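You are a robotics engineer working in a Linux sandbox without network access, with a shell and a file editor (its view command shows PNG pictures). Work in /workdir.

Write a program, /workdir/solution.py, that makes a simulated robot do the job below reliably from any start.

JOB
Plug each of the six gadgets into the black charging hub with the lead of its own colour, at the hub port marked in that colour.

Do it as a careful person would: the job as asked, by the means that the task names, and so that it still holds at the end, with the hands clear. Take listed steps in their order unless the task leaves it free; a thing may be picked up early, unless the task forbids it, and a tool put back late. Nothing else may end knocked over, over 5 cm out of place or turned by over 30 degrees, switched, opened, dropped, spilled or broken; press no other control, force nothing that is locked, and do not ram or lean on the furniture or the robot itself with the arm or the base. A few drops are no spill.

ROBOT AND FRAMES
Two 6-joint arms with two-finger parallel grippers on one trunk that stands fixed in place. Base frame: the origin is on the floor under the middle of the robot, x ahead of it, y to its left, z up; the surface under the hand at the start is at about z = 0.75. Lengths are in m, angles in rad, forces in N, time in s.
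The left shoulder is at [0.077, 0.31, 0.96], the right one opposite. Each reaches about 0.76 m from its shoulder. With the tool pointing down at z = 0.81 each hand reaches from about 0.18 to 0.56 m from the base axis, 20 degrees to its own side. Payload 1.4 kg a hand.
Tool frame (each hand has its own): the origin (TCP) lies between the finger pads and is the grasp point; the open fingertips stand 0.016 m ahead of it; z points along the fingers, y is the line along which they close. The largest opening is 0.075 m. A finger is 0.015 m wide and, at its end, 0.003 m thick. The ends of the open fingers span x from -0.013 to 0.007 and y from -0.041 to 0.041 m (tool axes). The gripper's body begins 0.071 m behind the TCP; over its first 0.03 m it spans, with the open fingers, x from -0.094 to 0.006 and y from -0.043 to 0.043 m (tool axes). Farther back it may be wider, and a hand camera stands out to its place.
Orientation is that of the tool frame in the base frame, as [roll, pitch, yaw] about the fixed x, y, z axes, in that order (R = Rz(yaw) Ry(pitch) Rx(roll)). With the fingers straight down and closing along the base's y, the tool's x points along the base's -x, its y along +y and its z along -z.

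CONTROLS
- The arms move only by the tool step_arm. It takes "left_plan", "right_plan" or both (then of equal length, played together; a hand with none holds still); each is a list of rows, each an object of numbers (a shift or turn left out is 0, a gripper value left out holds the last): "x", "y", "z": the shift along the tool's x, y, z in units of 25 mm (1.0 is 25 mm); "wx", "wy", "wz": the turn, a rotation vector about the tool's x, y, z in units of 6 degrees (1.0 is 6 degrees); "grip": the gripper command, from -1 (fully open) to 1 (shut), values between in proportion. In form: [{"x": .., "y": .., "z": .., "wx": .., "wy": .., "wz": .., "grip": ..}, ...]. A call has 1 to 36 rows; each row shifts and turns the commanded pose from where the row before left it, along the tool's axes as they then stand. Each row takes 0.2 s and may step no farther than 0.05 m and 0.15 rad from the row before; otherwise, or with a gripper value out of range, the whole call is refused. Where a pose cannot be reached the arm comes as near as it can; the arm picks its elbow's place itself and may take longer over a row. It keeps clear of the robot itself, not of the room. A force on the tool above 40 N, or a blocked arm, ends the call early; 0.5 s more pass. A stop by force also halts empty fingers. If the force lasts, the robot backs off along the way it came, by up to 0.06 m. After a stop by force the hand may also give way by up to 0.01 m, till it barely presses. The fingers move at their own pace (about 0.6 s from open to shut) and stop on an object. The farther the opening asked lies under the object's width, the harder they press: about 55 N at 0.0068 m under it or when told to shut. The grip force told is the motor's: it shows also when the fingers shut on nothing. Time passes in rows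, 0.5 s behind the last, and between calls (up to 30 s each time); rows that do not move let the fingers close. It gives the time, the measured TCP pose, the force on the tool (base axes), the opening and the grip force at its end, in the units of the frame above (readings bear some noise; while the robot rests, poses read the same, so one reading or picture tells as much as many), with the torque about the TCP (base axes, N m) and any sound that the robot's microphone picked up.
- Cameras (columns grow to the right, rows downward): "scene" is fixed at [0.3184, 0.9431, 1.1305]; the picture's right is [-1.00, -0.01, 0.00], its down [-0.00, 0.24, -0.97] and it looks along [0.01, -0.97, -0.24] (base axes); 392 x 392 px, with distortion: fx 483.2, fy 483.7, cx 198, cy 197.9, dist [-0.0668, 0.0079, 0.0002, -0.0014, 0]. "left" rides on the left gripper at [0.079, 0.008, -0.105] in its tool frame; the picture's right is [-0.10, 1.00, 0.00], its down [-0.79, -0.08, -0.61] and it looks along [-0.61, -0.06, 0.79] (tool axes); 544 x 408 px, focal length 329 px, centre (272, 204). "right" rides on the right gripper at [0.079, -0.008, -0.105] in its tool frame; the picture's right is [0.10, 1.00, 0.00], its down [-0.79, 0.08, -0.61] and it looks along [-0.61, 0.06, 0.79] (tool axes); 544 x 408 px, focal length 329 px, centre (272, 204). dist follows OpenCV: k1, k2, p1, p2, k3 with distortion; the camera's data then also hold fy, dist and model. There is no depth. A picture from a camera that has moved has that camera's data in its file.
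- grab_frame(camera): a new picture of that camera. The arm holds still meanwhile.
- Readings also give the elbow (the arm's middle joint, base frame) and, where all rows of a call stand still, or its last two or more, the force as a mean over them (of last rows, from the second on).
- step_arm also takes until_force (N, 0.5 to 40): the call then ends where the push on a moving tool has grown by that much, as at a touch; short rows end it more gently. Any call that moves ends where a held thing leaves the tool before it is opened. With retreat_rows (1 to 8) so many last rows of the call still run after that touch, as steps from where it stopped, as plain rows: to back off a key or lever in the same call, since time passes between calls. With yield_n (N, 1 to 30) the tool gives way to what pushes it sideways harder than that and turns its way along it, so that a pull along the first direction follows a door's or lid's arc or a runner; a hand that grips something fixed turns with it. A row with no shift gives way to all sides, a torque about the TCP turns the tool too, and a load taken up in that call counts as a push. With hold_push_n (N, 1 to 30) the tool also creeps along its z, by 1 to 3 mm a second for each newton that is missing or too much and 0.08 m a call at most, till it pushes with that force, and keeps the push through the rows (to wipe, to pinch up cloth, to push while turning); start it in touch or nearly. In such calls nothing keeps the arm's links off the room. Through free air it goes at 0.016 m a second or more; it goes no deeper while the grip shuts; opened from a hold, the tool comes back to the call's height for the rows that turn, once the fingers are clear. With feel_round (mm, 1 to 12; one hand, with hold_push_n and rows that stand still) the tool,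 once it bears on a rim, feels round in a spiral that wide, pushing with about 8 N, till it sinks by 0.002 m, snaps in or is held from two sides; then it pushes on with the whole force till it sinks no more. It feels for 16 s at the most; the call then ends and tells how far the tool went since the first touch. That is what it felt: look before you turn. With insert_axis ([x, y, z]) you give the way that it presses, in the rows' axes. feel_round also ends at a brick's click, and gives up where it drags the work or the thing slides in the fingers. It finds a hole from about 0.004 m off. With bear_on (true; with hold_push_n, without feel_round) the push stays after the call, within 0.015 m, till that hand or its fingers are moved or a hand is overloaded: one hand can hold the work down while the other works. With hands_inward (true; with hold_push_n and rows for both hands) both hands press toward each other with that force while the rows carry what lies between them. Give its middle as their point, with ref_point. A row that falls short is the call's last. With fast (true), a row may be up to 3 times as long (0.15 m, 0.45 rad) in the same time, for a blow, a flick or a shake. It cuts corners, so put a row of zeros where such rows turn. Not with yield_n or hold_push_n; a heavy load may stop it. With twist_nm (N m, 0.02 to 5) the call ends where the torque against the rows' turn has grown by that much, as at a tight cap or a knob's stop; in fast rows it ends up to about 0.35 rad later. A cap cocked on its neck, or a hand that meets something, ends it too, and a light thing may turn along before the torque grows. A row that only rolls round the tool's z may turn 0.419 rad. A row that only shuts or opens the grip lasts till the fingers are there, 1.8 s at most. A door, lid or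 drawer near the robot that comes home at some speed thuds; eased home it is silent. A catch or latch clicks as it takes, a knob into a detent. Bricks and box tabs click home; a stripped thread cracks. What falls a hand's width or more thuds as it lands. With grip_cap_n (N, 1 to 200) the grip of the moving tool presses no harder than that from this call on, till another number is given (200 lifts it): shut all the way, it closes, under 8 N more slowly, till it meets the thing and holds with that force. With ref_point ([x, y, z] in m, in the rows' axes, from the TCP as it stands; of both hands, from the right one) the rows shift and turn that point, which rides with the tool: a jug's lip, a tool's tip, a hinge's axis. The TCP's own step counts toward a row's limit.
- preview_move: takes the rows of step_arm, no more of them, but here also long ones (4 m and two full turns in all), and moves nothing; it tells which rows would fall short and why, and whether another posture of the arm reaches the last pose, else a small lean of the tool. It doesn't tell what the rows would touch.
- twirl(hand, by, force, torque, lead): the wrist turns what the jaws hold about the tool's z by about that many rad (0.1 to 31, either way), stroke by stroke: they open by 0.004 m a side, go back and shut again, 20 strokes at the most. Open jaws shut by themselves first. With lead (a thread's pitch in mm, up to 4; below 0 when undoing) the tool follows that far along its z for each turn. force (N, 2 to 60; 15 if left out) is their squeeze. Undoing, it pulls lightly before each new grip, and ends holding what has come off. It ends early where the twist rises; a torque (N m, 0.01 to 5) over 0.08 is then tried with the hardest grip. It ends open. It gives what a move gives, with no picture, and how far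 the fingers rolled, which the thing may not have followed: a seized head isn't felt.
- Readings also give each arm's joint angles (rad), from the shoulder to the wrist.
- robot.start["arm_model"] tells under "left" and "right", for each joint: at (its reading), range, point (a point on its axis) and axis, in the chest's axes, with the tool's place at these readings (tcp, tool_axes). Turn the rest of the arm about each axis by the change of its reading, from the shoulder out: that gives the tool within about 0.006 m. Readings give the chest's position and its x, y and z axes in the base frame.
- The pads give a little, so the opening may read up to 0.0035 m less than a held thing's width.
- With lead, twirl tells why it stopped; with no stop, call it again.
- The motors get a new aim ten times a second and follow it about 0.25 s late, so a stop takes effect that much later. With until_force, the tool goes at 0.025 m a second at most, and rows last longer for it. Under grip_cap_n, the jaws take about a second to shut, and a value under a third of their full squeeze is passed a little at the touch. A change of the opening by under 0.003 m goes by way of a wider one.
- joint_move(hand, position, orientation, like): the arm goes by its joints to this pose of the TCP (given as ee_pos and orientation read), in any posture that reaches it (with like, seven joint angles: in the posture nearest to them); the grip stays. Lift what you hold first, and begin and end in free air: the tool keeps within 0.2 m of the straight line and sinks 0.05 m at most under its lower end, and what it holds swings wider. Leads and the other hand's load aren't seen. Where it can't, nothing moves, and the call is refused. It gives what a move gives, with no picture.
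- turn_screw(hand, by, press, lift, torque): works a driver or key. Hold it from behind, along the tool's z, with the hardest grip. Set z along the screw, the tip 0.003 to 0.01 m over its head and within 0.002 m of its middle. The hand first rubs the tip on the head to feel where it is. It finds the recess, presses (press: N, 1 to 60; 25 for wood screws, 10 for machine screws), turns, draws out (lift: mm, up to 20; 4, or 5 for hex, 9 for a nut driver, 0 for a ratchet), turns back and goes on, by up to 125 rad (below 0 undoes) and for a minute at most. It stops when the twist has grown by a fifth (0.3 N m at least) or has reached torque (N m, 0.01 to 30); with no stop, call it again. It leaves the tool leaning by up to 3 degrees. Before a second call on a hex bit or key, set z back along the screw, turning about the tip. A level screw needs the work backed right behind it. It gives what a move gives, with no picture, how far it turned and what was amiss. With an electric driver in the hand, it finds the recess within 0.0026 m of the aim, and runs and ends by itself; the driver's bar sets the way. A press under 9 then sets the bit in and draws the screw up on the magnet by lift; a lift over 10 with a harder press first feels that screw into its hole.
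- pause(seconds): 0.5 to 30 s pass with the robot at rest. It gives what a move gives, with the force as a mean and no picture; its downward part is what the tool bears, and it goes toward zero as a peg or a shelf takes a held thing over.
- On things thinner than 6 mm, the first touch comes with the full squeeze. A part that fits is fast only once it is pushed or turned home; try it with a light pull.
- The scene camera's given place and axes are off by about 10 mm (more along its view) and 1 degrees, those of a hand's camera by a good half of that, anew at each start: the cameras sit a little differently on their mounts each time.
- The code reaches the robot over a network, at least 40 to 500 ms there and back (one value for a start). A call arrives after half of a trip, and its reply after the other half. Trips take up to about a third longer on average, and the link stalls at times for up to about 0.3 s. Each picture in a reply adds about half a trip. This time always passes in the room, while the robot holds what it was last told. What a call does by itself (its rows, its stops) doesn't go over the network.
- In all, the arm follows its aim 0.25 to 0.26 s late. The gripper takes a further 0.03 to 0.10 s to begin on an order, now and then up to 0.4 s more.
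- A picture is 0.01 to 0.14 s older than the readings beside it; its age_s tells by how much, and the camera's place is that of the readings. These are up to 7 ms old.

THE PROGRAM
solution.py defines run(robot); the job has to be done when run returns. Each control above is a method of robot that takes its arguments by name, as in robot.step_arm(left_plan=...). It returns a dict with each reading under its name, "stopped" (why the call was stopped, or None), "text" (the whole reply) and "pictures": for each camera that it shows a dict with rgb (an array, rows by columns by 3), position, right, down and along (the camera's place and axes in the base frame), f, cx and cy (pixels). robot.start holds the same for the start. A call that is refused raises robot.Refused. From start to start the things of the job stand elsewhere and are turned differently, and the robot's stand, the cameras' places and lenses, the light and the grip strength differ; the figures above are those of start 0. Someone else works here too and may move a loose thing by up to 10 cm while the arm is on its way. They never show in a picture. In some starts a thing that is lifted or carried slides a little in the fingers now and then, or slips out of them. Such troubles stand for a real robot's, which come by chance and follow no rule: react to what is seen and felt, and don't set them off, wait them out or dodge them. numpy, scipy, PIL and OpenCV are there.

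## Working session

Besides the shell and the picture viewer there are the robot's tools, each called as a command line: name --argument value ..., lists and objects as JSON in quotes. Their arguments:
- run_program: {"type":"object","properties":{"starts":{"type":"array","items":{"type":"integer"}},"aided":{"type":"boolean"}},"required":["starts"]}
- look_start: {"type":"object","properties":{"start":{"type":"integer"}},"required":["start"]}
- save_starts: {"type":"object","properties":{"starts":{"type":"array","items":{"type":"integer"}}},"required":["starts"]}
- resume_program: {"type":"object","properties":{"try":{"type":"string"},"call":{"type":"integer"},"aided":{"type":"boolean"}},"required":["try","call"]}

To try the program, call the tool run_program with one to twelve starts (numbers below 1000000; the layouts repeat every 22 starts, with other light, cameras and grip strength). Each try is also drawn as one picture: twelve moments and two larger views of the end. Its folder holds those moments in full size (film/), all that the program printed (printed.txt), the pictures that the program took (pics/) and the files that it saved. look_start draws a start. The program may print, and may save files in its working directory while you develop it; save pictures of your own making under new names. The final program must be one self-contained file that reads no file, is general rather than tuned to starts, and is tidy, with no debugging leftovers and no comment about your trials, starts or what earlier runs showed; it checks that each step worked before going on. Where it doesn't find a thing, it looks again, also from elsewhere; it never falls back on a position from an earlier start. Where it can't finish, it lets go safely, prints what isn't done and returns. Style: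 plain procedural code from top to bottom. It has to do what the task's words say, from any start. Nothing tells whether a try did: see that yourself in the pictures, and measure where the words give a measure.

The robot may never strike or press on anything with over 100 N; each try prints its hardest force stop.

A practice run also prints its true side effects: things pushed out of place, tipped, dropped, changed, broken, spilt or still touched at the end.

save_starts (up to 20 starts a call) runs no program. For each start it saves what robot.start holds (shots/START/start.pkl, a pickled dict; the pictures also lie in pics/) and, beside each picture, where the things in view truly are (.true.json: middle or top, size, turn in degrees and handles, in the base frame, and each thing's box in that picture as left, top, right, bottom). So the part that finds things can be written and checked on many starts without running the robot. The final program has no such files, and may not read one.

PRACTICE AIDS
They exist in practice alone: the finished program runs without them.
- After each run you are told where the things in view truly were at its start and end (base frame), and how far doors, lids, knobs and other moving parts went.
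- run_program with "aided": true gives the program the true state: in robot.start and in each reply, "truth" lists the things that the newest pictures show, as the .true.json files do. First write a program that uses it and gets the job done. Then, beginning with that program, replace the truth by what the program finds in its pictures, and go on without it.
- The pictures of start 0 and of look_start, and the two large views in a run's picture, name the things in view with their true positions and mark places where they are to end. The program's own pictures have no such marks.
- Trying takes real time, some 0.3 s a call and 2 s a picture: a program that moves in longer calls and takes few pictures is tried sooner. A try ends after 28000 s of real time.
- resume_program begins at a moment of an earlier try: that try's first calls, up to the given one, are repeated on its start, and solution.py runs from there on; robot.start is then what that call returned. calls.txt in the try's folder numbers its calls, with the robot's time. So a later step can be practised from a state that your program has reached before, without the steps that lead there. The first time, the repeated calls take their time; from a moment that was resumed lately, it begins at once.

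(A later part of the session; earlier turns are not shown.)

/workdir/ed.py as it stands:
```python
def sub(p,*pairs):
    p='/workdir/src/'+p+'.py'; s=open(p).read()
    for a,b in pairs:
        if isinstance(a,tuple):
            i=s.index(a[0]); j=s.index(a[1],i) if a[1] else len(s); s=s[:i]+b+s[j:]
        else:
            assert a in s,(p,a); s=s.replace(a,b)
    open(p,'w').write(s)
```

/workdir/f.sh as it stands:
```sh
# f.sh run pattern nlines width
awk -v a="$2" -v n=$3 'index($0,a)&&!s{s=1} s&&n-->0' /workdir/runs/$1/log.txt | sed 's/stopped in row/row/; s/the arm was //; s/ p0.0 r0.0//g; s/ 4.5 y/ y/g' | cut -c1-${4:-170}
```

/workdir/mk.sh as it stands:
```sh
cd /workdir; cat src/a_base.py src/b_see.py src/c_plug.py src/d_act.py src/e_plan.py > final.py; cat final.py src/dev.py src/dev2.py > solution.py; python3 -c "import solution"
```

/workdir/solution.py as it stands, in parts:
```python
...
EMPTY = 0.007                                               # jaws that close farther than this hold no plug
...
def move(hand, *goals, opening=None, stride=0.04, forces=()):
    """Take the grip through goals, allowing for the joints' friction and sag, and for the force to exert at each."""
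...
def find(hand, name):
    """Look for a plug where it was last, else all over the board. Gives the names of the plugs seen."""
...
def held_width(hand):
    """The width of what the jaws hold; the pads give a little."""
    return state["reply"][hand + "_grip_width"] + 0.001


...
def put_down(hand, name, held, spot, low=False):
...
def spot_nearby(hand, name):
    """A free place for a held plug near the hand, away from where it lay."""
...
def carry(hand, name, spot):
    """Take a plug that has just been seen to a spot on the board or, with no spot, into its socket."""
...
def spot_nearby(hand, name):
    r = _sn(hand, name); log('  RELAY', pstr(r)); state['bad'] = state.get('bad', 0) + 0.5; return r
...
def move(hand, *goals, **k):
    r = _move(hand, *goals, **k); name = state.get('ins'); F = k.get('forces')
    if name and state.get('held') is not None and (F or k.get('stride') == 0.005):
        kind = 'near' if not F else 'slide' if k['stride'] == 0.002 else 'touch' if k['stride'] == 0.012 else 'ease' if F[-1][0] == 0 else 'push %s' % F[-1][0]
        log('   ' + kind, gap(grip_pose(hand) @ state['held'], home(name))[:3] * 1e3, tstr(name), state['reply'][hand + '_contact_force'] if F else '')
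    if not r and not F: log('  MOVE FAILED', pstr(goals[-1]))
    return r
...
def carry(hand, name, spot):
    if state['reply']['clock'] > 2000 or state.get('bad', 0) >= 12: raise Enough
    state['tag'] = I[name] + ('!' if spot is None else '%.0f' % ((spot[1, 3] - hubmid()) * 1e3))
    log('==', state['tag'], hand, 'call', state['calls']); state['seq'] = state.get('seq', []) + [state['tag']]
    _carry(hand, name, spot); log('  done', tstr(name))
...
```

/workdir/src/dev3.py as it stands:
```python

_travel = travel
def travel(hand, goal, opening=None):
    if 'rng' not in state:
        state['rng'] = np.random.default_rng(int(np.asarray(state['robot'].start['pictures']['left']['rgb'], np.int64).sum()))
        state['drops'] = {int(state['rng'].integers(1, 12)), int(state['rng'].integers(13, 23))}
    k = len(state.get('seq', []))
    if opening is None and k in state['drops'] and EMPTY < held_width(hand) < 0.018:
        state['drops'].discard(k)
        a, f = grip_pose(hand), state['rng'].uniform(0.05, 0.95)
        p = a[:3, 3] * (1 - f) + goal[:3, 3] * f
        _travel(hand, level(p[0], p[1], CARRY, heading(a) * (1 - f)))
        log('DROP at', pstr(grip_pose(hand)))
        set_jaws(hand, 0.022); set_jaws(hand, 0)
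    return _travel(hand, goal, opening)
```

View /workdir/v/p.png

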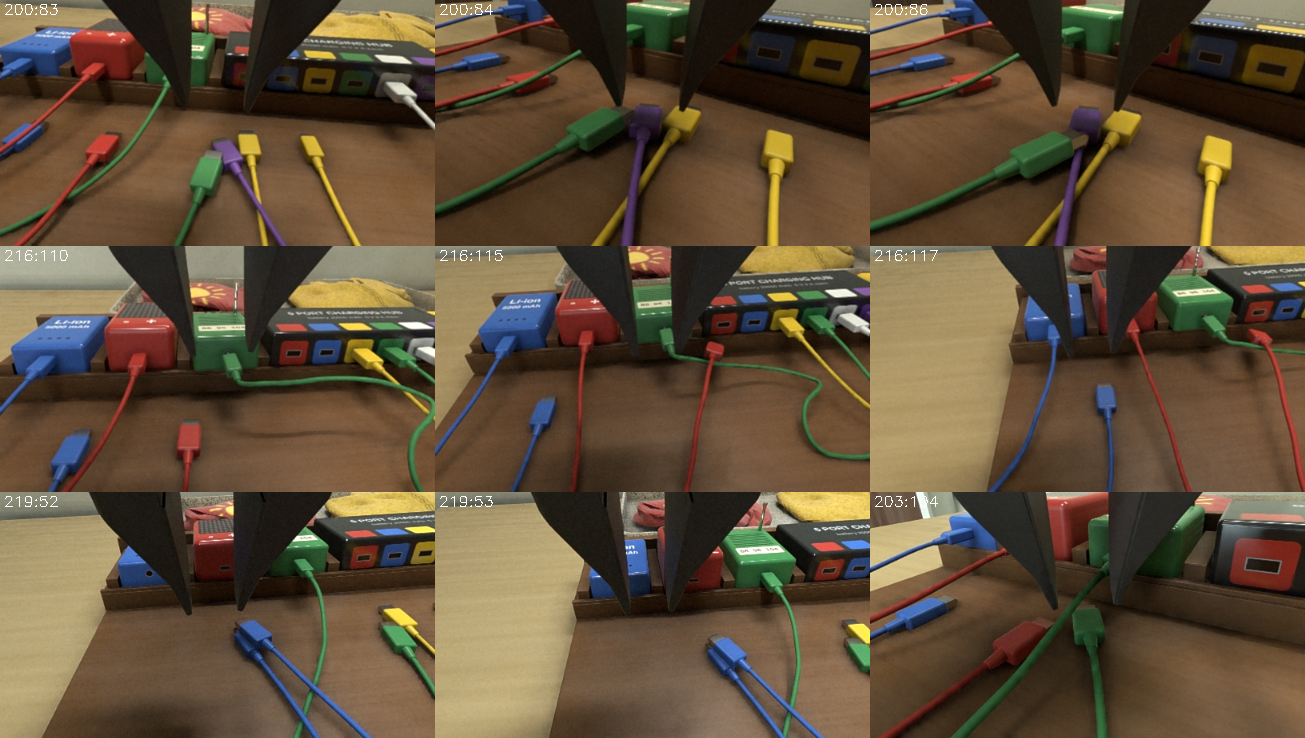

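```bash
cd /workdir && for r in 208 209 211 214; do echo $r; grep -B2 'PICK FAILED' runs/021_start$r/log.txt | grep -v '==\|innov\|^--' | sed 's/ p0.0 r0.0//g; s/ 4.5 y/ y/g' | cut -c1-150; done; grep -A3 FOULED runs/021_start206/log.txt | cut -c1-150; sh f.sh 021_start215 '== Ps-115' 16 150 | grep -v innov
```

```text
208
 383.1  see 63 ['0.94/0.79'] Ru (-55.1 -157.4 y-5.2) true (-59.1 -157.3 4 y-5 t90 h9)
 390.4   PICK FAILED 0.0101 z 12.0 (-58.7 -147.3 4 y5 t90 h9)
 401.2  see 65 ['0.92/0.79'] Ru (-54.5 -147.2 y5.2) true (-58.7 -147.3 4 y5 t90 h9)
 408.4   PICK FAILED 0.0101 z 12.6 (-58.0 -141.2 4 y5 t90 h9)
 413.9  see 67 ['0.93/0.79'] Ru (-55.1 -141.0 y6.4) true (-58.0 -141.2 4 y5 t90 h9)
 421.7   PICK FAILED 0.0101 z 13.3 (-57.9 -143.2 4 y6 t90 h9)
209
 776.1  see 118 ['0.96/0.80'] Bu (-33.9 105.1 y-36.4) true (-52.7 138.8 36 y-37 t94 h17)
 776.1   PICK FAILED 0.0276 z 74.2 (-52.7 138.8 36 y-37 t94 h17)
 783.1  see 120 ['0.56/0.66'] Bu (-47.2 111.7 y-35.2) true (-56.9 129.9 15 y-52 t74 h27)
 783.1   PICK FAILED 0.028 z 66.6 (-56.9 129.9 15 y-52 t74 h27)
 790.7  see 122 []
 790.7   PICK FAILED 0.028 z 69.4 (-57.9 128.9 8 y-42 t72 h22)
211
 448.7  see 63 ['0.89/0.80'] Ru (-55.8 -156.7 y-3.4) true (-58.4 -156.6 4 y-3 t90 h9)
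 458.1   PICK FAILED 0.0099 z 11.8 (-57.5 -154.6 4 y-1 t90 h9)
214
 149.4  see 32 ['0.95/0.98'] Ps (-66.6 83.3 y-9.8) true (-78.7 86.3 13 y-11 t102 h19)
 157.2   PICK FAILED 0.01 z 12.3 (-72.0 91.7 4 y-7 t90 h9)
 758.8   FOULED 115
 758.8   RELAY (-75.0 249.6 4.5 y0.0 p0.0 r0.0)
 765.8   done (-73.9 251.6 5 y0 t90 h9)
 767.7  see 116 ['0.94/0.79'] Bu (-71.5 250.9 4.5 y0.0 p0.0 r0.0) true (-73.9 251.6 5 y0 t90 h9)
 553.3 == Ps-115 right call 331
 556.6  see 87 ['0.81/0.97', '0.90/0.83'] Ps (-104.3 12.5 y-13.7) true (-109.2 13.2 5 y-14 t89 h10) Pu (-101.0 58.3 y-9.8) true (-107.0 58.2 4 y-11 t9
 563.5   picked 0.0112 z 6.8 (-111.2 13.2 21 y-13 t89 h10)
 565.6 DROP at (-107.2 -22.6 65.8 y-10.1 p0.0 r-0.1)
 573.2   done (-106.4 -21.8 4 y-12 t90 h9)
 576.0  see 89 ['0.88/0.96', '0.95/0.81'] Ps (-104.2 -23.8 y-12.9) true (-106.4 -21.8 4 y-12 t90 h9) Pu (-102.8 57.7 y-7.3) true (-105.0 58.2 4 y-7 t9
 576.0 == Ps-115 right call 346
 579.4  see 90 ['0.82/0.98', '0.89/0.84'] Ps (-103.4 -22.0 y-11.6) true (-106.4 -21.8 4 y-12 t90 h9) Pu (-101.5 60.1 y-6.4) true (-105.0 58.2 4 y-7 t9
 585.9   picked 0.0112 z 4.8 (-103.4 -18.8 26 y-11 t90 h9)
 593.8   done (-76.8 -113.9 5 y-1 t86 h12)
 596.0  see 92 ['0.84/0.97'] Ps (-74.3 -114.5 y-1.3) true (-76.8 -113.9 5 y-1 t86 h12)
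 596.0 == Ps-115 right call 360
 599.0  see 93 ['0.80/0.94'] Ps (-74.0 -114.6 y-1.3) true (-76.8 -113.9 5 y-1 t86 h12)
 605.3   picked 0.0112 z 3.6 (-74.8 -111.9 27 y-1 t86 h12)
 612.0   done (-77.8 -115.9 5 y-1 t86 h12)
 615.0  see 95 ['0.94/0.83'] Pu (-97.6 52.9 y24.8) true (-101.0 53.2 5 y25 t88 h10)
```

```bash
cd /workdir && python3 - <<'E'
from ed import sub
sub('e_plan',('''        if name in in_sight:
            carry(hand, name, spot)
            in_sight = set()
        else:
            in_sight = find(hand, name)
            if name not in in_sight:
                break
''','''        if name in in_sight:
            carry(hand, name, spot)
        in_sight = set() if name in seated else find(hand, name)
        if name not in seated | in_sight:
            break
'''),('looking and planning anew before each move.','looking before and after each move.'))
sub('d_act',('''    else:
        put_down(hand, name, held, spot_nearby(hand, name) if spot is None else spot)''','''    elif held_width(hand) > EMPTY:
        put_down(hand, name, held, spot_nearby(hand, name) if spot is None else spot)'''))
E
sh mk.sh && cat src/dev3.py >> solution.py && python3 -c "import solution"
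```

```text
(no output)
```

run_program --starts '[203,216,219,200,221,223,224,226,227,229,235,240]' --aided true

```text
start 203: the program ran to its end; ended at 884 s after 576 calls; force stops 0; side effects: none; picture: runs/022_start203/film.png
truly, at the start (base frame, m): blue lead middle [0.293, -0.071, 0.766]; blue usb plug middle [0.407, -0.096, 0.768], turned -90.0 degrees; blue small plug middle [0.408, -0.046, 0.768], turned -90.0 degrees; red lead middle [0.293, -0.291, 0.766]; red usb plug middle [0.408, -0.315, 0.768], turned -90.0 degrees; red small plug middle [0.407, -0.266, 0.768], turned -90.0 degrees; green lead middle [0.293, 0.259, 0.766]; green usb plug middle [0.407, 0.234, 0.768], turned -90.0 degrees; green small plug middle [0.407, 0.284, 0.768], turned -90.0 degrees; yellow lead middle [0.293, 0.039, 0.766]; yellow usb plug middle [0.407, 0.064, 0.768], turned -90.0 degrees; yellow small plug middle [0.406, 0.014, 0.768], turned -90.0 degrees; purple lead middle [0.293, 0.149, 0.766]; purple usb plug middle [0.407, 0.174, 0.768], turned -90.0 degrees; purple small plug middle [0.407, 0.124, 0.768], turned -90.0 degrees; white lead middle [0.293, -0.181, 0.766]
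truly, at the end (base frame, m): blue lead middle [0.364, 0.16, 0.786]; blue usb plug middle [0.458, 0.035, 0.801], turned -90.0 degrees; blue small plug middle [0.458, 0.284, 0.801], turned -90.0 degrees; red lead middle [0.349, 0.138, 0.781]; red usb plug middle [0.458, 0.067, 0.801], turned -90.0 degrees; red small plug middle [0.455, 0.21, 0.801], turned -90.0 degrees; green lead middle [0.351, 0.052, 0.782]; green usb plug middle [0.458, -0.032, 0.801], turned -90.0 degrees; green small plug middle [0.457, 0.136, 0.801], turned -90.0 degrees; yellow lead middle [0.351, -0.082, 0.783]; yellow usb plug middle [0.458, 0.001, 0.801], turned -90.0 degrees; yellow small plug middle [0.457, -0.165, 0.801], turned -91.0 degrees; purple lead middle [0.35, -0.168, 0.782]; purple usb plug middle [0.459, -0.098, 0.801], turned -90.0 degrees; purple small plug middle [0.458, -0.24, 0.801], turned -90.0 degrees; white lead middle [0.365, -0.189, 0.782]
26 moves

start 216: the program ran to its end; ended at 1027 s after 571 calls; force stops 0; side effects: none; picture: runs/022_start216/film.png
truly, at the start (base frame, m): blue lead middle [0.291, -0.058, 0.766]; blue usb plug middle [0.406, -0.082, 0.768], turned -90.0 degrees; blue small plug middle [0.406, -0.032, 0.768], turned -90.0 degrees; red lead middle [0.293, -0.278, 0.766]; red usb plug middle [0.407, -0.302, 0.768], turned -90.0 degrees; red small plug middle [0.406, -0.252, 0.768], turned -90.0 degrees; green lead middle [0.289, 0.272, 0.766]; green usb plug middle [0.403, 0.248, 0.768], turned -90.0 degrees; green small plug middle [0.403, 0.298, 0.768], turned -90.0 degrees; yellow lead middle [0.29, 0.052, 0.766]; yellow usb plug middle [0.405, 0.078, 0.768], turned -90.0 degrees; yellow small plug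 middle [0.404, 0.028, 0.768], turned -90.0 degrees; purple lead middle [0.289, 0.162, 0.766]; purple usb plug middle [0.404, 0.188, 0.768], turned -90.0 degrees; purple small plug middle [0.404, 0.138, 0.768], turned -90.0 degrees; white lead middle [0.292, -0.168, 0.766]
truly, at the end (base frame, m): blue lead middle [0.361, 0.173, 0.786]; blue usb plug middle [0.456, 0.049, 0.8], turned -90.0 degrees; blue small plug middle [0.454, 0.299, 0.801], turned -90.0 degrees; red lead middle [0.346, 0.152, 0.781]; red usb plug middle [0.456, 0.081, 0.801], turned -90.0 degrees; red small plug middle [0.452, 0.223, 0.801], turned -89.0 degrees; green lead middle [0.348, 0.065, 0.782]; green usb plug middle [0.456, -0.017, 0.801], turned -90.0 degrees; green small plug middle [0.453, 0.15, 0.801], turned -90.0 degrees; yellow lead middle [0.35, -0.07, 0.783]; yellow usb plug middle [0.456, 0.015, 0.801], turned -89.0 degrees; yellow small plug middle [0.456, -0.151, 0.801], turned -90.0 degrees; purple lead middle [0.348, -0.156, 0.782]; purple usb plug middle [0.457, -0.084, 0.801], turned -89.0 degrees; purple small plug middle [0.458, -0.227, 0.801], turned -90.0 degrees; white lead middle [0.364, -0.176, 0.782]
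26 moves

start 219: the program ran to its end; ended at 1086 s after 542 calls; force stops 0; side effects: none; picture: runs/022_start219/film.png
truly, at the start (base frame, m): blue lead middle [0.358, -0.126, 0.766]; blue usb plug middle [0.473, -0.147, 0.768], turned -88.0 degrees; blue small plug middle [0.471, -0.097, 0.768], turned -88.0 degrees; red lead middle [0.364, -0.346, 0.766]; red usb plug middle [0.48, -0.367, 0.768], turned -88.0 degrees; red small plug middle [0.477, -0.317, 0.768], turned -88.0 degrees; green lead middle [0.348, 0.204, 0.766]; green usb plug middle [0.463, 0.183, 0.768], turned -88.0 degrees; green small plug middle [0.461, 0.233, 0.768], turned -88.0 degrees; yellow lead middle [0.354, -0.016, 0.766]; yellow usb plug middle [0.468, 0.013, 0.768], turned -88.0 degrees; yellow small plug middle [0.468, -0.037, 0.768], turned -88.0 degrees; purple lead middle [0.351, 0.094, 0.766]; purple usb plug middle [0.464, 0.123, 0.768], turned -88.0 degrees; purple small plug middle [0.466, 0.073, 0.768], turned -88.0 degrees; white lead middle [0.361, -0.236, 0.766]
truly, at the end (base frame, m): blue lead middle [0.422, 0.106, 0.786]; blue usb plug middle [0.52, -0.016, 0.8], turned -88.0 degrees; blue small plug middle [0.512, 0.234, 0.801], turned -89.0 degrees; red lead middle [0.408, 0.086, 0.781]; red usb plug middle [0.519, 0.017, 0.801], turned -89.0 degrees; red small plug middle [0.513, 0.159, 0.801], turned -88.0 degrees; green lead middle [0.412, -0.001, 0.782]; green usb plug middle [0.522, -0.082, 0.801], turned -88.0 degrees; green small plug middle [0.516, 0.085, 0.801], turned -88.0 degrees; yellow lead middle [0.417, -0.137, 0.783]; yellow usb plug middle [0.521, -0.049, 0.801], turned -88.0 degrees; yellow small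 plug middle [0.525, -0.215, 0.801], turned -88.0 degrees; purple lead middle [0.417, -0.223, 0.782]; purple usb plug middle [0.524, -0.148, 0.801], turned -88.0 degrees; purple small plug middle [0.528, -0.29, 0.801], turned -89.0 degrees; white lead middle [0.433, -0.242, 0.782]
24 moves

start 200: the program ran to its end; ended at 1126 s after 562 calls; force stops 1, the hardest at 40 N; side effects: none; picture: runs/022_start200/film.png
truly, at the start (base frame, m): blue lead middle [0.303, -0.125, 0.766]; blue usb plug middle [0.418, -0.146, 0.768], turned -88.0 degrees; blue small plug middle [0.417, -0.096, 0.768], turned -88.0 degrees; red lead middle [0.311, -0.345, 0.766]; red usb plug middle [0.426, -0.366, 0.768], turned -88.0 degrees; red small plug middle [0.423, -0.316, 0.768], turned -88.0 degrees; green lead middle [0.292, 0.205, 0.766]; green usb plug middle [0.407, 0.184, 0.768], turned -88.0 degrees; green small plug middle [0.406, 0.233, 0.768], turned -88.0 degrees; yellow lead middle [0.299, -0.015, 0.766]; yellow usb plug middle [0.413, 0.014, 0.768], turned -88.0 degrees; yellow small plug middle [0.413, -0.036, 0.768], turned -88.0 degrees; purple lead middle [0.296, 0.095, 0.766]; purple usb plug middle [0.409, 0.124, 0.768], turned -88.0 degrees; purple small plug middle [0.411, 0.074, 0.768], turned -88.0 degrees; white lead middle [0.307, -0.235, 0.766]
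truly, at the end (base frame, m): blue lead middle [0.337, 0.138, 0.786]; blue usb plug middle [0.396, -0.013, 0.805], turned -136.0 degrees; blue small plug middle [0.455, 0.236, 0.801], turned -88.0 degrees; red lead middle [0.376, 0.052, 0.776]; red usb plug middle [0.462, 0.017, 0.799], turned -87.0 degrees; red small plug middle [0.456, 0.161, 0.8], turned -86.0 degrees; green lead middle [0.337, -0.007, 0.775]; green usb plug middle [0.467, -0.081, 0.801], turned -89.0 degrees; green small plug middle [0.361, 0.157, 0.768], turned -19.0 degrees; yellow lead middle [0.362, -0.136, 0.782]; yellow usb plug middle [0.466, -0.048, 0.801], turned -88.0 degrees; yellow small plug middle [0.47, -0.215, 0.801], turned -88.0 degrees; purple lead middle [0.363, -0.223, 0.782]; purple usb plug middle [0.47, -0.148, 0.801], turned -88.0 degrees; white lead middle [0.379, -0.242, 0.782]; white usb plug middle [0.468, -0.114, 0.801], turned -88.0 degrees
CUT OFF
33 moves

start 221: the program ran to its end; ended at 958 s after 551 calls; force stops 0; side effects: none; picture: runs/022_start221/film.png
truly, at the start (base frame, m): blue lead middle [0.307, -0.114, 0.766]; blue usb plug middle [0.421, -0.136, 0.768], turned -89.0 degrees; blue small plug middle [0.42, -0.086, 0.768], turned -89.0 degrees; red lead middle [0.312, -0.334, 0.766]; red usb plug middle [0.427, -0.356, 0.768], turned -89.0 degrees; red small plug middle [0.424, -0.306, 0.768], turned -89.0 degrees; green lead middle [0.298, 0.216, 0.766]; green usb plug middle [0.413, 0.194, 0.768], turned -89.0 degrees; green small plug middle [0.412, 0.244, 0.768], turned -89.0 degrees; yellow lead middle [0.304, -0.004, 0.766]; yellow usb plug middle [0.417, 0.024, 0.768], turned -89.0 degrees; yellow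 small plug middle [0.417, -0.026, 0.768], turned -89.0 degrees; purple lead middle [0.301, 0.106, 0.766]; purple usb plug middle [0.414, 0.134, 0.768], turned -89.0 degrees; purple small plug middle [0.416, 0.084, 0.768], turned -89.0 degrees; white lead middle [0.309, -0.224, 0.766]
truly, at the end (base frame, m): blue lead middle [0.371, 0.118, 0.786]; blue usb plug middle [0.469, -0.005, 0.801], turned -89.0 degrees; blue small plug middle [0.462, 0.245, 0.801], turned -89.0 degrees; red lead middle [0.358, 0.097, 0.781]; red usb plug middle [0.468, 0.028, 0.801], turned -89.0 degrees; red small plug middle [0.463, 0.17, 0.801], turned -89.0 degrees; green lead middle [0.362, 0.011, 0.782]; green usb plug middle [0.471, -0.07, 0.801], turned -89.0 degrees; green small plug middle [0.465, 0.096, 0.801], turned -88.0 degrees; yellow lead middle [0.365, -0.125, 0.782]; yellow usb plug middle [0.47, -0.038, 0.801], turned -88.0 degrees; yellow small plug middle [0.473, -0.204, 0.801], turned -89.0 degrees; purple lead middle [0.365, -0.21, 0.782]; purple usb plug middle [0.473, -0.137, 0.801], turned -88.0 degrees; purple small plug middle [0.476, -0.28, 0.801], turned -89.0 degrees; white lead middle [0.382, -0.233, 0.78]
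24 moves

start 223: the program ran to its end; ended at 1021 s after 557 calls; force stops 0; side effects: none; picture: runs/022_start223/film.png
truly, at the start (base frame, m): blue lead middle [0.363, 0.041, 0.766]; blue usb plug middle [0.477, 0.016, 0.768], turned -90.0 degrees; blue small plug middle [0.477, 0.066, 0.768], turned -90.0 degrees; red lead middle [0.364, -0.179, 0.766]; red usb plug middle [0.479, -0.204, 0.768], turned -90.0 degrees; red small plug middle [0.477, -0.154, 0.768], turned -90.0 degrees; green lead middle [0.361, 0.371, 0.766]; green usb plug middle [0.475, 0.346, 0.768], turned -90.0 degrees; green small plug middle [0.475, 0.396, 0.768], turned -90.0 degrees; yellow lead middle [0.362, 0.151, 0.766]; yellow usb plug middle [0.476, 0.176, 0.768], turned -90.0 degrees; yellow small plug middle [0.476, 0.126, 0.768], turned -90.0 degrees; purple lead middle [0.362, 0.261, 0.766]; purple usb plug middle [0.476, 0.286, 0.768], turned -90.0 degrees; purple small plug middle [0.476, 0.236, 0.768], turned -90.0 degrees; white lead middle [0.364, -0.069, 0.766]
truly, at the end (base frame, m): blue lead middle [0.433, 0.271, 0.786]; blue usb plug middle [0.527, 0.146, 0.8], turned -90.0 degrees; blue small plug middle [0.526, 0.397, 0.801], turned -90.0 degrees; red lead middle [0.418, 0.25, 0.781]; red usb plug middle [0.527, 0.179, 0.801], turned -90.0 degrees; red small plug middle [0.525, 0.322, 0.801], turned -90.0 degrees; green lead middle [0.421, 0.164, 0.781]; green usb plug middle [0.528, 0.081, 0.801], turned -90.0 degrees; green small plug middle [0.526, 0.247, 0.801], turned -90.0 degrees; yellow lead middle [0.423, 0.027, 0.779]; yellow usb plug middle [0.527, 0.113, 0.8], turned -88.0 degrees; yellow small plug middle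 [0.527, -0.053, 0.801], turned -90.0 degrees; purple lead middle [0.42, -0.058, 0.782]; purple usb plug middle [0.529, 0.015, 0.801], turned -89.0 degrees; purple small plug middle [0.529, -0.127, 0.801], turned -90.0 degrees; white lead middle [0.435, -0.078, 0.782]
24 moves

start 224: the program ran to its end; ended at 977 s after 574 calls; force stops 0; side effects: none; picture: runs/022_start224/film.png
truly, at the start (base frame, m): blue lead middle [0.339, -0.019, 0.766]; blue usb plug middle [0.453, -0.041, 0.768], turned -89.0 degrees; blue small plug middle [0.453, 0.009, 0.768], turned -89.0 degrees; red lead middle [0.344, -0.239, 0.766]; red usb plug middle [0.459, -0.261, 0.768], turned -89.0 degrees; red small plug middle [0.456, -0.211, 0.768], turned -89.0 degrees; green lead middle [0.331, 0.311, 0.766]; green usb plug middle [0.446, 0.289, 0.768], turned -89.0 degrees; green small plug middle [0.445, 0.339, 0.768], turned -89.0 degrees; yellow lead middle [0.336, 0.091, 0.766]; yellow usb plug middle [0.45, 0.119, 0.768], turned -89.0 degrees; yellow small plug middle [0.45, 0.069, 0.768], turned -89.0 degrees; purple lead middle [0.333, 0.201, 0.766]; purple usb plug middle [0.447, 0.229, 0.768], turned -89.0 degrees; purple small plug middle [0.449, 0.179, 0.768], turned -89.0 degrees; white lead middle [0.341, -0.129, 0.766]
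truly, at the end (base frame, m): blue lead middle [0.404, 0.213, 0.785]; blue usb plug middle [0.502, 0.089, 0.8], turned -89.0 degrees; blue small plug middle [0.495, 0.34, 0.801], turned -89.0 degrees; red lead middle [0.39, 0.192, 0.781]; red usb plug middle [0.501, 0.122, 0.801], turned -89.0 degrees; red small plug middle [0.496, 0.265, 0.801], turned -89.0 degrees; green lead middle [0.394, 0.105, 0.781]; green usb plug middle [0.503, 0.024, 0.8], turned -90.0 degrees; green small plug middle [0.498, 0.19, 0.801], turned -89.0 degrees; yellow lead middle [0.397, -0.03, 0.782]; yellow usb plug middle [0.502, 0.056, 0.801], turned -88.0 degrees; yellow small plug middle [0.504, -0.11, 0.801], turned -89.0 degrees; purple lead middle [0.397, -0.115, 0.782]; purple usb plug middle [0.505, -0.042, 0.801], turned -89.0 degrees; purple small plug middle [0.507, -0.185, 0.801], turned -89.0 degrees; white lead middle [0.412, -0.138, 0.782]
28 moves

start 226: the program ran to its end; ended at 403 s after 242 calls; force stops 0; side effects: none; picture: runs/022_start226/film.png
truly, at the start (base frame, m): blue lead middle [0.31, 0.026, 0.766]; blue usb plug middle [0.424, 0.002, 0.768], turned -90.0 degrees; blue small plug middle [0.424, 0.052, 0.768], turned -90.0 degrees; red lead middle [0.311, -0.194, 0.766]; red usb plug middle [0.425, -0.218, 0.768], turned -90.0 degrees; red small plug middle [0.424, -0.168, 0.768], turned -90.0 degrees; green lead middle [0.307, 0.356, 0.766]; green usb plug middle [0.422, 0.332, 0.768], turned -90.0 degrees; green small plug middle [0.422, 0.382, 0.768], turned -90.0 degrees; yellow lead middle [0.309, 0.136, 0.766]; yellow usb plug middle [0.423, 0.162, 0.768], turned -90.0 degrees; yellow small plug middle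 [0.422, 0.112, 0.768], turned -90.0 degrees; purple lead middle [0.308, 0.246, 0.766]; purple usb plug middle [0.422, 0.272, 0.768], turned -90.0 degrees; purple small plug middle [0.423, 0.222, 0.768], turned -90.0 degrees; white lead middle [0.31, -0.084, 0.766]
truly, at the end (base frame, m): blue lead middle [0.362, 0.274, 0.777]; blue usb plug middle [0.42, 0.111, 0.777], turned -149.0 degrees; blue small plug middle [0.472, 0.382, 0.801], turned -90.0 degrees; red lead middle [0.311, -0.194, 0.766]; red usb plug middle [0.425, -0.218, 0.768], turned -90.0 degrees; red small plug middle [0.424, -0.168, 0.768], turned -90.0 degrees; green lead middle [0.338, 0.248, 0.773]; green usb plug middle [0.401, 0.179, 0.768], turned -100.0 degrees; green small plug middle [0.473, 0.233, 0.8], turned -90.0 degrees; yellow lead middle [0.315, 0.137, 0.766]; yellow usb plug middle [0.423, 0.162, 0.768], turned -90.0 degrees; yellow small plug middle [0.435, 0.113, 0.768], turned -91.0 degrees; purple lead middle [0.265, 0.132, 0.767]; purple usb plug middle [0.378, 0.139, 0.768], turned -101.0 degrees; purple small plug middle [0.378, 0.085, 0.768], turned -105.0 degrees; white lead middle [0.31, -0.084, 0.766]
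CUT OFF
19 moves

start 227: the program ran to its end; ended at 971 s after 585 calls; force stops 0; side effects: none; picture: runs/022_start227/film.png
truly, at the start (base frame, m): blue lead middle [0.293, -0.116, 0.766]; blue usb plug middle [0.407, -0.141, 0.768], turned -90.0 degrees; blue small plug middle [0.407, -0.091, 0.768], turned -90.0 degrees; red lead middle [0.294, -0.337, 0.766]; red usb plug middle [0.408, -0.361, 0.768], turned -90.0 degrees; red small plug middle [0.407, -0.311, 0.768], turned -90.0 degrees; green lead middle [0.292, 0.214, 0.766]; green usb plug middle [0.406, 0.189, 0.768], turned -90.0 degrees; green small plug middle [0.406, 0.239, 0.768], turned -90.0 degrees; yellow lead middle [0.292, -0.006, 0.766]; yellow usb plug middle [0.407, 0.019, 0.768], turned -90.0 degrees; yellow small plug middle [0.406, -0.031, 0.768], turned -90.0 degrees; purple lead middle [0.292, 0.104, 0.766]; purple usb plug middle [0.406, 0.129, 0.768], turned -90.0 degrees; purple small plug middle [0.407, 0.079, 0.768], turned -90.0 degrees; white lead middle [0.293, -0.226, 0.766]
truly, at the end (base frame, m): blue lead middle [0.363, 0.114, 0.784]; blue usb plug middle [0.457, -0.012, 0.8], turned -89.0 degrees; blue small plug middle [0.455, 0.24, 0.801], turned -90.0 degrees; red lead middle [0.35, 0.083, 0.78]; red usb plug middle [0.458, 0.022, 0.801], turned -90.0 degrees; red small plug middle [0.455, 0.164, 0.801], turned -89.0 degrees; green lead middle [0.365, 0.002, 0.784]; green usb plug middle [0.458, -0.077, 0.801], turned -90.0 degrees; green small plug middle [0.455, 0.088, 0.801], turned -88.0 degrees; yellow lead middle [0.351, -0.129, 0.782]; yellow usb plug middle [0.458, -0.044, 0.801], turned -89.0 degrees; yellow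 small plug middle [0.457, -0.211, 0.801], turned -90.0 degrees; purple lead middle [0.349, -0.214, 0.782]; purple usb plug middle [0.458, -0.143, 0.801], turned -89.0 degrees; purple small plug middle [0.458, -0.285, 0.801], turned -90.0 degrees; white lead middle [0.365, -0.235, 0.782]
25 moves

start 229: the program ran to its end; ended at 991 s after 587 calls; force stops 0; side effects: none; picture: runs/022_start229/film.png
truly, at the start (base frame, m): blue lead middle [0.343, 0.038, 0.766]; blue usb plug middle [0.457, 0.016, 0.768], turned -89.0 degrees; blue small plug middle [0.456, 0.066, 0.768], turned -89.0 degrees; red lead middle [0.348, -0.182, 0.766]; red usb plug middle [0.463, -0.204, 0.768], turned -89.0 degrees; red small plug middle [0.46, -0.154, 0.768], turned -89.0 degrees; green lead middle [0.335, 0.368, 0.766]; green usb plug middle [0.449, 0.346, 0.768], turned -89.0 degrees; green small plug middle [0.449, 0.396, 0.768], turned -89.0 degrees; yellow lead middle [0.34, 0.148, 0.766]; yellow usb plug middle [0.454, 0.176, 0.768], turned -89.0 degrees; yellow small plug middle [0.453, 0.126, 0.768], turned -89.0 degrees; purple lead middle [0.337, 0.258, 0.766]; purple usb plug middle [0.451, 0.286, 0.768], turned -89.0 degrees; purple small plug middle [0.452, 0.236, 0.768], turned -89.0 degrees; white lead middle [0.345, -0.072, 0.766]
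truly, at the end (base frame, m): blue lead middle [0.408, 0.27, 0.786]; blue usb plug middle [0.505, 0.147, 0.8], turned -89.0 degrees; blue small plug middle [0.498, 0.397, 0.801], turned -89.0 degrees; red lead middle [0.394, 0.249, 0.781]; red usb plug middle [0.505, 0.18, 0.801], turned -89.0 degrees; red small plug middle [0.5, 0.322, 0.801], turned -89.0 degrees; green lead middle [0.398, 0.162, 0.782]; green usb plug middle [0.507, 0.081, 0.801], turned -89.0 degrees; green small plug middle [0.502, 0.247, 0.801], turned -89.0 degrees; yellow lead middle [0.401, 0.028, 0.783]; yellow usb plug middle [0.506, 0.114, 0.801], turned -88.0 degrees; yellow small plug middle [0.509, -0.052, 0.801], turned -90.0 degrees; purple lead middle [0.401, -0.059, 0.782]; purple usb plug middle [0.509, 0.015, 0.801], turned -89.0 degrees; purple small plug middle [0.511, -0.127, 0.801], turned -89.0 degrees; white lead middle [0.417, -0.078, 0.782]
26 moves

start 235: the program ran to its end; ended at 908 s after 572 calls; force stops 0; side effects: none; picture: runs/022_start235/film.png
truly, at the start (base frame, m): blue lead middle [0.366, -0.108, 0.766]; blue usb plug middle [0.479, -0.138, 0.768], turned -93.0 degrees; blue small plug middle [0.481, -0.088, 0.768], turned -93.0 degrees; red lead middle [0.356, -0.328, 0.766]; red usb plug middle [0.469, -0.358, 0.768], turned -93.0 degrees; red small plug middle [0.47, -0.308, 0.768], turned -93.0 degrees; green lead middle [0.38, 0.222, 0.766]; green usb plug middle [0.493, 0.192, 0.768], turned -93.0 degrees; green small plug middle [0.496, 0.242, 0.768], turned -93.0 degrees; yellow lead middle [0.37, 0.002, 0.766]; yellow usb plug middle [0.486, 0.022, 0.768], turned -93.0 degrees; yellow small plug middle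 [0.482, -0.028, 0.768], turned -93.0 degrees; purple lead middle [0.375, 0.112, 0.766]; purple usb plug middle [0.491, 0.132, 0.768], turned -93.0 degrees; purple small plug middle [0.489, 0.082, 0.768], turned -93.0 degrees; white lead middle [0.36, -0.218, 0.766]
truly, at the end (base frame, m): blue lead middle [0.447, 0.119, 0.786]; blue usb plug middle [0.535, -0.011, 0.801], turned -93.0 degrees; blue small plug middle [0.546, 0.239, 0.801], turned -93.0 degrees; red lead middle [0.432, 0.099, 0.781]; red usb plug middle [0.537, 0.022, 0.8], turned -93.0 degrees; red small plug middle [0.542, 0.164, 0.801], turned -93.0 degrees; green lead middle [0.43, 0.012, 0.782]; green usb plug middle [0.532, -0.077, 0.801], turned -94.0 degrees; green small plug middle [0.54, 0.09, 0.801], turned -93.0 degrees; yellow lead middle [0.423, -0.123, 0.782]; yellow usb plug middle [0.534, -0.045, 0.801], turned -92.0 degrees; yellow small plug middle [0.525, -0.209, 0.801], turned -93.0 degrees; purple lead middle [0.417, -0.208, 0.782]; purple usb plug middle [0.529, -0.143, 0.801], turned -92.0 degrees; purple small plug middle [0.523, -0.285, 0.801], turned -93.0 degrees; white lead middle [0.432, -0.231, 0.782]
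24 moves

start 240: the program ran to its end; ended at 850 s after 565 calls; force stops 1, the hardest at 40 N; side effects: none; picture: runs/022_start240/film.png
truly, at the start (base frame, m): blue lead middle [0.312, -0.076, 0.766]; blue usb plug middle [0.427, -0.095, 0.768], turned -87.0 degrees; blue small plug middle [0.425, -0.045, 0.768], turned -87.0 degrees; red lead middle [0.324, -0.296, 0.766]; red usb plug middle [0.44, -0.315, 0.768], turned -87.0 degrees; red small plug middle [0.435, -0.265, 0.768], turned -87.0 degrees; green lead middle [0.293, 0.253, 0.766]; green usb plug middle [0.409, 0.234, 0.768], turned -87.0 degrees; green small plug middle [0.406, 0.284, 0.768], turned -87.0 degrees; yellow lead middle [0.305, 0.033, 0.766]; yellow usb plug middle [0.418, 0.065, 0.768], turned -87.0 degrees; yellow small plug middle [0.42, 0.015, 0.768], turned -87.0 degrees; purple lead middle [0.299, 0.143, 0.766]; purple usb plug middle [0.412, 0.175, 0.768], turned -87.0 degrees; purple small plug middle [0.415, 0.125, 0.768], turned -87.0 degrees; white lead middle [0.318, -0.186, 0.766]
truly, at the end (base frame, m): blue lead middle [0.37, 0.157, 0.785]; blue usb plug middle [0.471, 0.037, 0.8], turned -87.0 degrees; blue small plug middle [0.456, 0.287, 0.801], turned -87.0 degrees; red lead middle [0.356, 0.136, 0.781]; red usb plug middle [0.469, 0.07, 0.8], turned -87.0 degrees; red small plug middle [0.46, 0.212, 0.801], turned -87.0 degrees; green lead middle [0.363, 0.05, 0.781]; green small plug middle [0.465, 0.138, 0.801], turned -87.0 degrees; yellow lead middle [0.371, -0.087, 0.782]; yellow small plug middle [0.48, -0.162, 0.801], turned -87.0 degrees; purple lead middle [0.373, -0.171, 0.782]; purple small plug middle [0.485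, -0.237, 0.801], turned -87.0 degrees; white lead middle [0.388, -0.186, 0.782]; white small plug middle [0.488, -0.308, 0.801], turned -98.0 degrees; blue battery pack middle [0.508, 0.29, 0.799], turned -87.0 degrees; white fan middle [0.542, -0.309, 0.826], turned -87.0 degrees
24 moves
```

```bash
cd /workdir && python3 sm.py 40 runs/022_*
```

```text
022_start200 1124.8 33 [12 ('Ws', 4)]  r:Ps-0 l:Pu55 <DROP> l:Pu55 l:Gu115 l:Gs! l:Bs245 l:Bu215 l:Bs! l:Bu265 r:Rs-35 r:Ru-70 l:Rs! l:Ru190 r:Wu! tPPP r:Ws! r:Ps! r:Pu! r:Ys! r:Yu! r:Gu! l:Ru! <DROP><INS> l:Ru! <relay>{stopped in row 4 (left hand): the force on the tool passed} l:Ru! tPP{heard: pop']} l:Bu! <none><INS><relay> r:Bu! <pick> r:Bu! <pick> r:Bu! <pick> r:Bu! <pick> r:Bu! <pick> r:Bu! <pick> r:Bu! <pick> r:Bu! <pick> r:Bu! <pick> 
022_start203 864.5 26 [12 ('Ws', 5)]  l:Ps5 l:Pu55 l:Gu115 <DROP> l:Gu115 l:Gs! l:Bs245 l:Bu210 l:Bs! l:Bu265 r:Rs-30 r:Ru-60 l:Rs! l:Ru190 r:Wu! r:Ws! r:Ps-115 r:Ps-115 r:Ps-115 r:Pu! tPPP r:Ps! r:Ys! <DROP><INS><search> l:Yu! r:Ys! tPPP l:Gu! l:Ru! l:Bu! 
022_start216 1004.3 26 [12 ('Ws', 5)]  l:Ps0 l:Pu55 l:Gu115 <DROP> l:Gu115 l:Gs! l:Bs245 l:Bu210 l:Bs! l:Bu265 r:Rs-35 r:Ru-70 l:Rs! l:Ru190 r:Wu! r:Ws! r:Ps-115 r:Ps-115 r:Ps-115 r:Pu! r:Ps! r:Ys! l:Yu! <DROP><INS> l:Yu! l:Gu! l:Ru! l:Bu! 
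022_start219 1060.2 24 [12 ('Ws', 3)]  r:Ps0 l:Pu55 l:Gu115 l:Gs! l:Bs210 l:Bs245 <DROP> l:Bs245 l:Bu215 l:Bs! l:Bu265 r:Rs-35 r:Ru-70 l:Rs! <skew>tPP l:Ru190 r:Wu! r:Ws! r:Ps! r:Pu! r:Ys! r:Yu! r:Gu! <DROP><INS> r:Gu! l:Ru! l:Bu! 
022_start221 935.8 24 [12 ('Ws', 4)]  r:Ps0 l:Pu55 l:Gu115 l:Gs! l:Bs240 l:Bu210 l:Bs! l:Bu265 <DROP> l:Bu265 r:Rs-35 r:Ru-70 l:Rs! l:Ru190 r:Wu! r:Ws! r:Ps-115 <DROP> r:Ps! <none><INS><relay> r:Pu! r:Ps! r:Ys! r:Yu! r:Gu! l:Ru! l:Bu! 
022_start223 997.6 24 [12 ('Bs', 5)]  l:Ps-1 l:Pu54 l:Gu114 l:Gs! <DROP><INS> l:Gs! l:Bs245 l:Bu210 l:Bs! l:Bu265 r:Rs-36 r:Ru-71 l:Rs! l:Ru189 l:Wu! r:Ws! l:Ps-116 r:Ps! l:Pu! tttPP l:Ys! l:Yu! l:Gu! <DROP><INS> l:Gu! l:Ru! l:Bu! 
022_start224 955.6 28 [12 ('Bs', 6)]  l:Ps-0 l:Pu55 l:Gu115 l:Gs! l:Bs245 l:Bu210 l:Bs! l:Bu265 r:Rs-35 r:Ru-70 <DROP><search> r:Ru-70 <pick> r:Ru-70 <pick> r:Ru-70 l:Rs! l:Ru190 r:Wu! <pick> r:Wu! <pick> r:Wu! <pick> r:Wu! r:Ws! r:Ps-115 r:Pu! r:Ps! r:Ys! l:Yu! l:Gu! l:Ru! tPPP l:Bu! 
022_start226 402.9 19 [12 ('Bs', 5)]  l:Ps-0 l:Pu55 l:Gu115 l:Gs! l:Bs240 l:Bu205 <DROP><search> l:Bs! l:Bu265 <pick> l:Bu265 <pick> l:Bu265 <pick> l:Bu265 <pick> l:Bu265 <pick> l:Bu265 <pick> l:Bu265 <pick> l:Bu265 <pick> l:Bu265 <pick> l:Bu265 <pick> l:Bu265 <pick> l:Bu265 <pick> 
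022_start227 949.5 25 [12 ('Ru', 4)]  r:Ps-0 l:Pu55 l:Gu115 l:Gs! l:Bs240 l:Bu205 l:Bs! l:Bu265 <DROP> l:Bu265 r:Rs-35 r:Ru-70 l:Rs! l:Ru190 <DROP> l:Ru190 <FOUL><relay><search> r:Wu! r:Ws! r:Ps-115 r:Pu! tPPP r:Ps! r:Ys! r:Yu! r:Gu! l:Ru! <pick> l:Ru! l:Bu! 
022_start229 969.7 26 [12 ('Bs', 4)]  l:Ps-0 l:Pu55 l:Gu115 l:Gs! l:Bs240 l:Bu205 l:Bs! tPPP l:Bu265 <DROP> l:Bu265 r:Rs-35 r:Ru-70 l:Rs! l:Ru190 l:Wu! r:Ws! <none><INS><relay> r:Ws! <none><INS><relay> r:Ws! r:Ps! l:Pu! l:Ys! <DROP><INS> l:Yu! r:Ys! <none><INS><relay> r:Ys! ttPP l:Gu! l:Ru! l:Bu! tPPP 
022_start235 887.4 24 [12 ('Ws', 4)]  r:Ps0 l:Pu55 l:Gu115 l:Gs! l:Bs241 l:Bu205 l:Bs! l:Bu265 <DROP> l:Bu265 r:Rs-25 r:Ru-60 l:Rs! <skew>tPP l:Ru190 <DROP><search> l:Ru190 r:Wu! r:Ws! r:Ps-116 r:Pu! r:Ps! r:Ys! r:Yu! r:Gu! l:Ru! tttPP l:Bu! 
022_start240 830.4 24 [12 ('Ws', 5)]  l:Ps-0 l:Pu55 l:Gu115 <DROP> l:Gu115 l:Gs! {stopped in row 3 (left hand): the force on the tool passed}tPP l:Bs244 l:Bu210 l:Bs! tPPbP l:Bu264 r:Rs-35 r:Ru-70 l:Rs! l:Ru189 r:Wu! r:Ws! r:Ps-115 r:Pu! r:Ps! r:Ys! l:Yu! l:Gu! <DROP><INS> r:Gu! tttP l:Ru! tPPP l:Bu! 
```

```bash
cd /workdir && sh f.sh 022_start240 '== Gs!' 7 200; sh f.sh 022_start240 '== Ws!' 16 160;  sh f.sh 022_start229 '== Ws!' 17 160 | grep -v innov; sh f.sh 022_start203 '== Ps-115' 14 150 | grep -v innov
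```

```text
 198.1 == Gs! left call 129
 200.9  see 44 ['0.74/0.90'] Gs (-60.7 296.5 y21.4) true (-64.2 296.7 4 y22 t90 h9)
 203.6        ['row 3 (left hand): the force on the tool passed its limit at 40 N (the readings are from after the stop);=']
 206.2   picked 0.0112 z 3.9 (-64.2 296.7 27 y22 t90 h9)
 210.6  held 47 w 0.0112 guess [11.1  2.5] fit [10.5  2.5] pitch -0.4 (-77.9 149.7 35.3 y-0.4 p-0.6 r0.2) true (-80.3 150.3 33 y-0 t90 h10) own False 5
 213.8    near [-11.9  -0.1   3.7] (-27.2 150.4 41 y-0 t91 h10) 
 216.3    near [-12.3  -0.    4. ] (-27.1 151.4 40 y-0 t91 h9) 
 484.9 == Ws! right call 323
 487.9  see 86 ['0.79/0.96'] Ws (-56.2 -190.4 y-22.3) true -
 493.6   picked 0.0112 z 3.7 -
 497.6  held 89 w 0.0112 guess [9.5 2.5] fit [8.6 2.5] pitch 0.0 (-76.9 -299.7 34.9 y-0.2 p-0.5 r0.0) true - own False 2
 500.8    near [-12.   -0.1   3.3] - 
 503.4    touch [-1.1 -1.   5. ] - [-0.9, -0.1, 0.5]
 504.9    slide [-0.4 -0.7 -0.8] - [-3.9, -0.4, 1.7]
 506.7    slide [ 0.3 -0.9 -1.7] - [-5.6, -0.3, 9.8]
 509.7        ['heard: snap']
 509.7    push 10.5 [ 6.2 -0.9  0.4] - [-8.6, -0.1, -1.1]
 511.9    ease [ 3.4 -0.9 -0.8] - [-0.4, -0.4, 1.8]
 514.4   done -
 517.8  see 90 ['0.88/0.96', '0.90/0.84'] Ps (-103.9 4.4 y-15.0) true (-107.4 3.6 4 y-17 t90 h9) Pu (-106.7 59.9 y-7.3) true (-110.4 57.8 4 y-8 t90 h9)
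 517.8 == Ps-115 right call 345
 520.9  see 91 ['0.82/0.98', '0.92/0.83'] Ps (-102.2 2.1 y-16.3) true (-107.4 3.6 4 y-17 t90 h9) Pu (-104.2 59.0 y-7.3) true (-110.4 57.8 4 y-8 t90 h9)
 526.9   picked 0.0112 z 4.5 (-107.5 1.6 24 y-16 t90 h10)
 530.4 == Ws! right call 311
 533.9  see 86 ['0.87/0.99'] Ws (-56.8 -189.8 y-22.3) true -
 540.5   picked 0.0113 z 3.2 -
 545.6  held 89 w 0.0113 guess [9.2 2.5] NONE true - own False 2
 545.6   INSERT FAILED
 545.6   RELAY (-75.0 -300.1 y0.0)
 554.0   done -
 556.0  see 90 ['0.96/0.98'] Ws (-71.3 -299.7 y-46.3) true -
 556.0 == Ws! right call 329
 560.0  see 91 ['0.89/0.97'] Ws (-71.1 -303.8 y-47.1) true -
 566.5   picked 0.0113 z 3.7 -
 572.1  held 94 w 0.0113 guess [7.7 2.5] NONE true - own False 2
 572.1   INSERT FAILED
 572.1   RELAY (-75.0 -280.0 y0.0)
 580.6   done -
 582.5  see 95 ['0.93/0.98'] Ws (-69.7 -280.0 y-41.1) true -
 582.5 == Ws! right call 347
 514.4 == Ps-115 right call 335
 517.7  see 91 ['0.98/0.82', '0.85/0.97'] Ps (-99.3 8.0 y-20.2) true (-104.1 10.9 5 y-20 t88 h10) Pu (-98.8 57.7 y-9.8) true (-104.1 57.9 4 y-11 t90 h
 523.7   picked 0.0112 z 5.4 (-102.1 12.9 26 y-20 t88 h10)
 532.1   done (-79.3 -113.1 5 y-2 t86 h12)
 533.7  see 93 ['0.85/0.97'] Ps (-76.0 -113.3 y-3.4) true (-79.3 -113.1 5 y-2 t86 h12)
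 533.7 == Ps-115 right call 349
 536.4  see 94 ['0.81/0.96'] Ps (-73.8 -113.4 y-3.4) true (-79.3 -113.1 5 y-2 t86 h12)
 542.7   picked 0.0112 z 5.1 (-78.3 -109.1 27 y-3 t86 h12)
 549.1   done (-81.3 -112.1 5 y-0 t86 h12)
 550.8  see 96 ['0.86/0.97'] Ps (-77.9 -112.8 y-1.3) true (-81.3 -112.1 5 y-0 t86 h12)
 550.8 == Ps-115 right call 362
```

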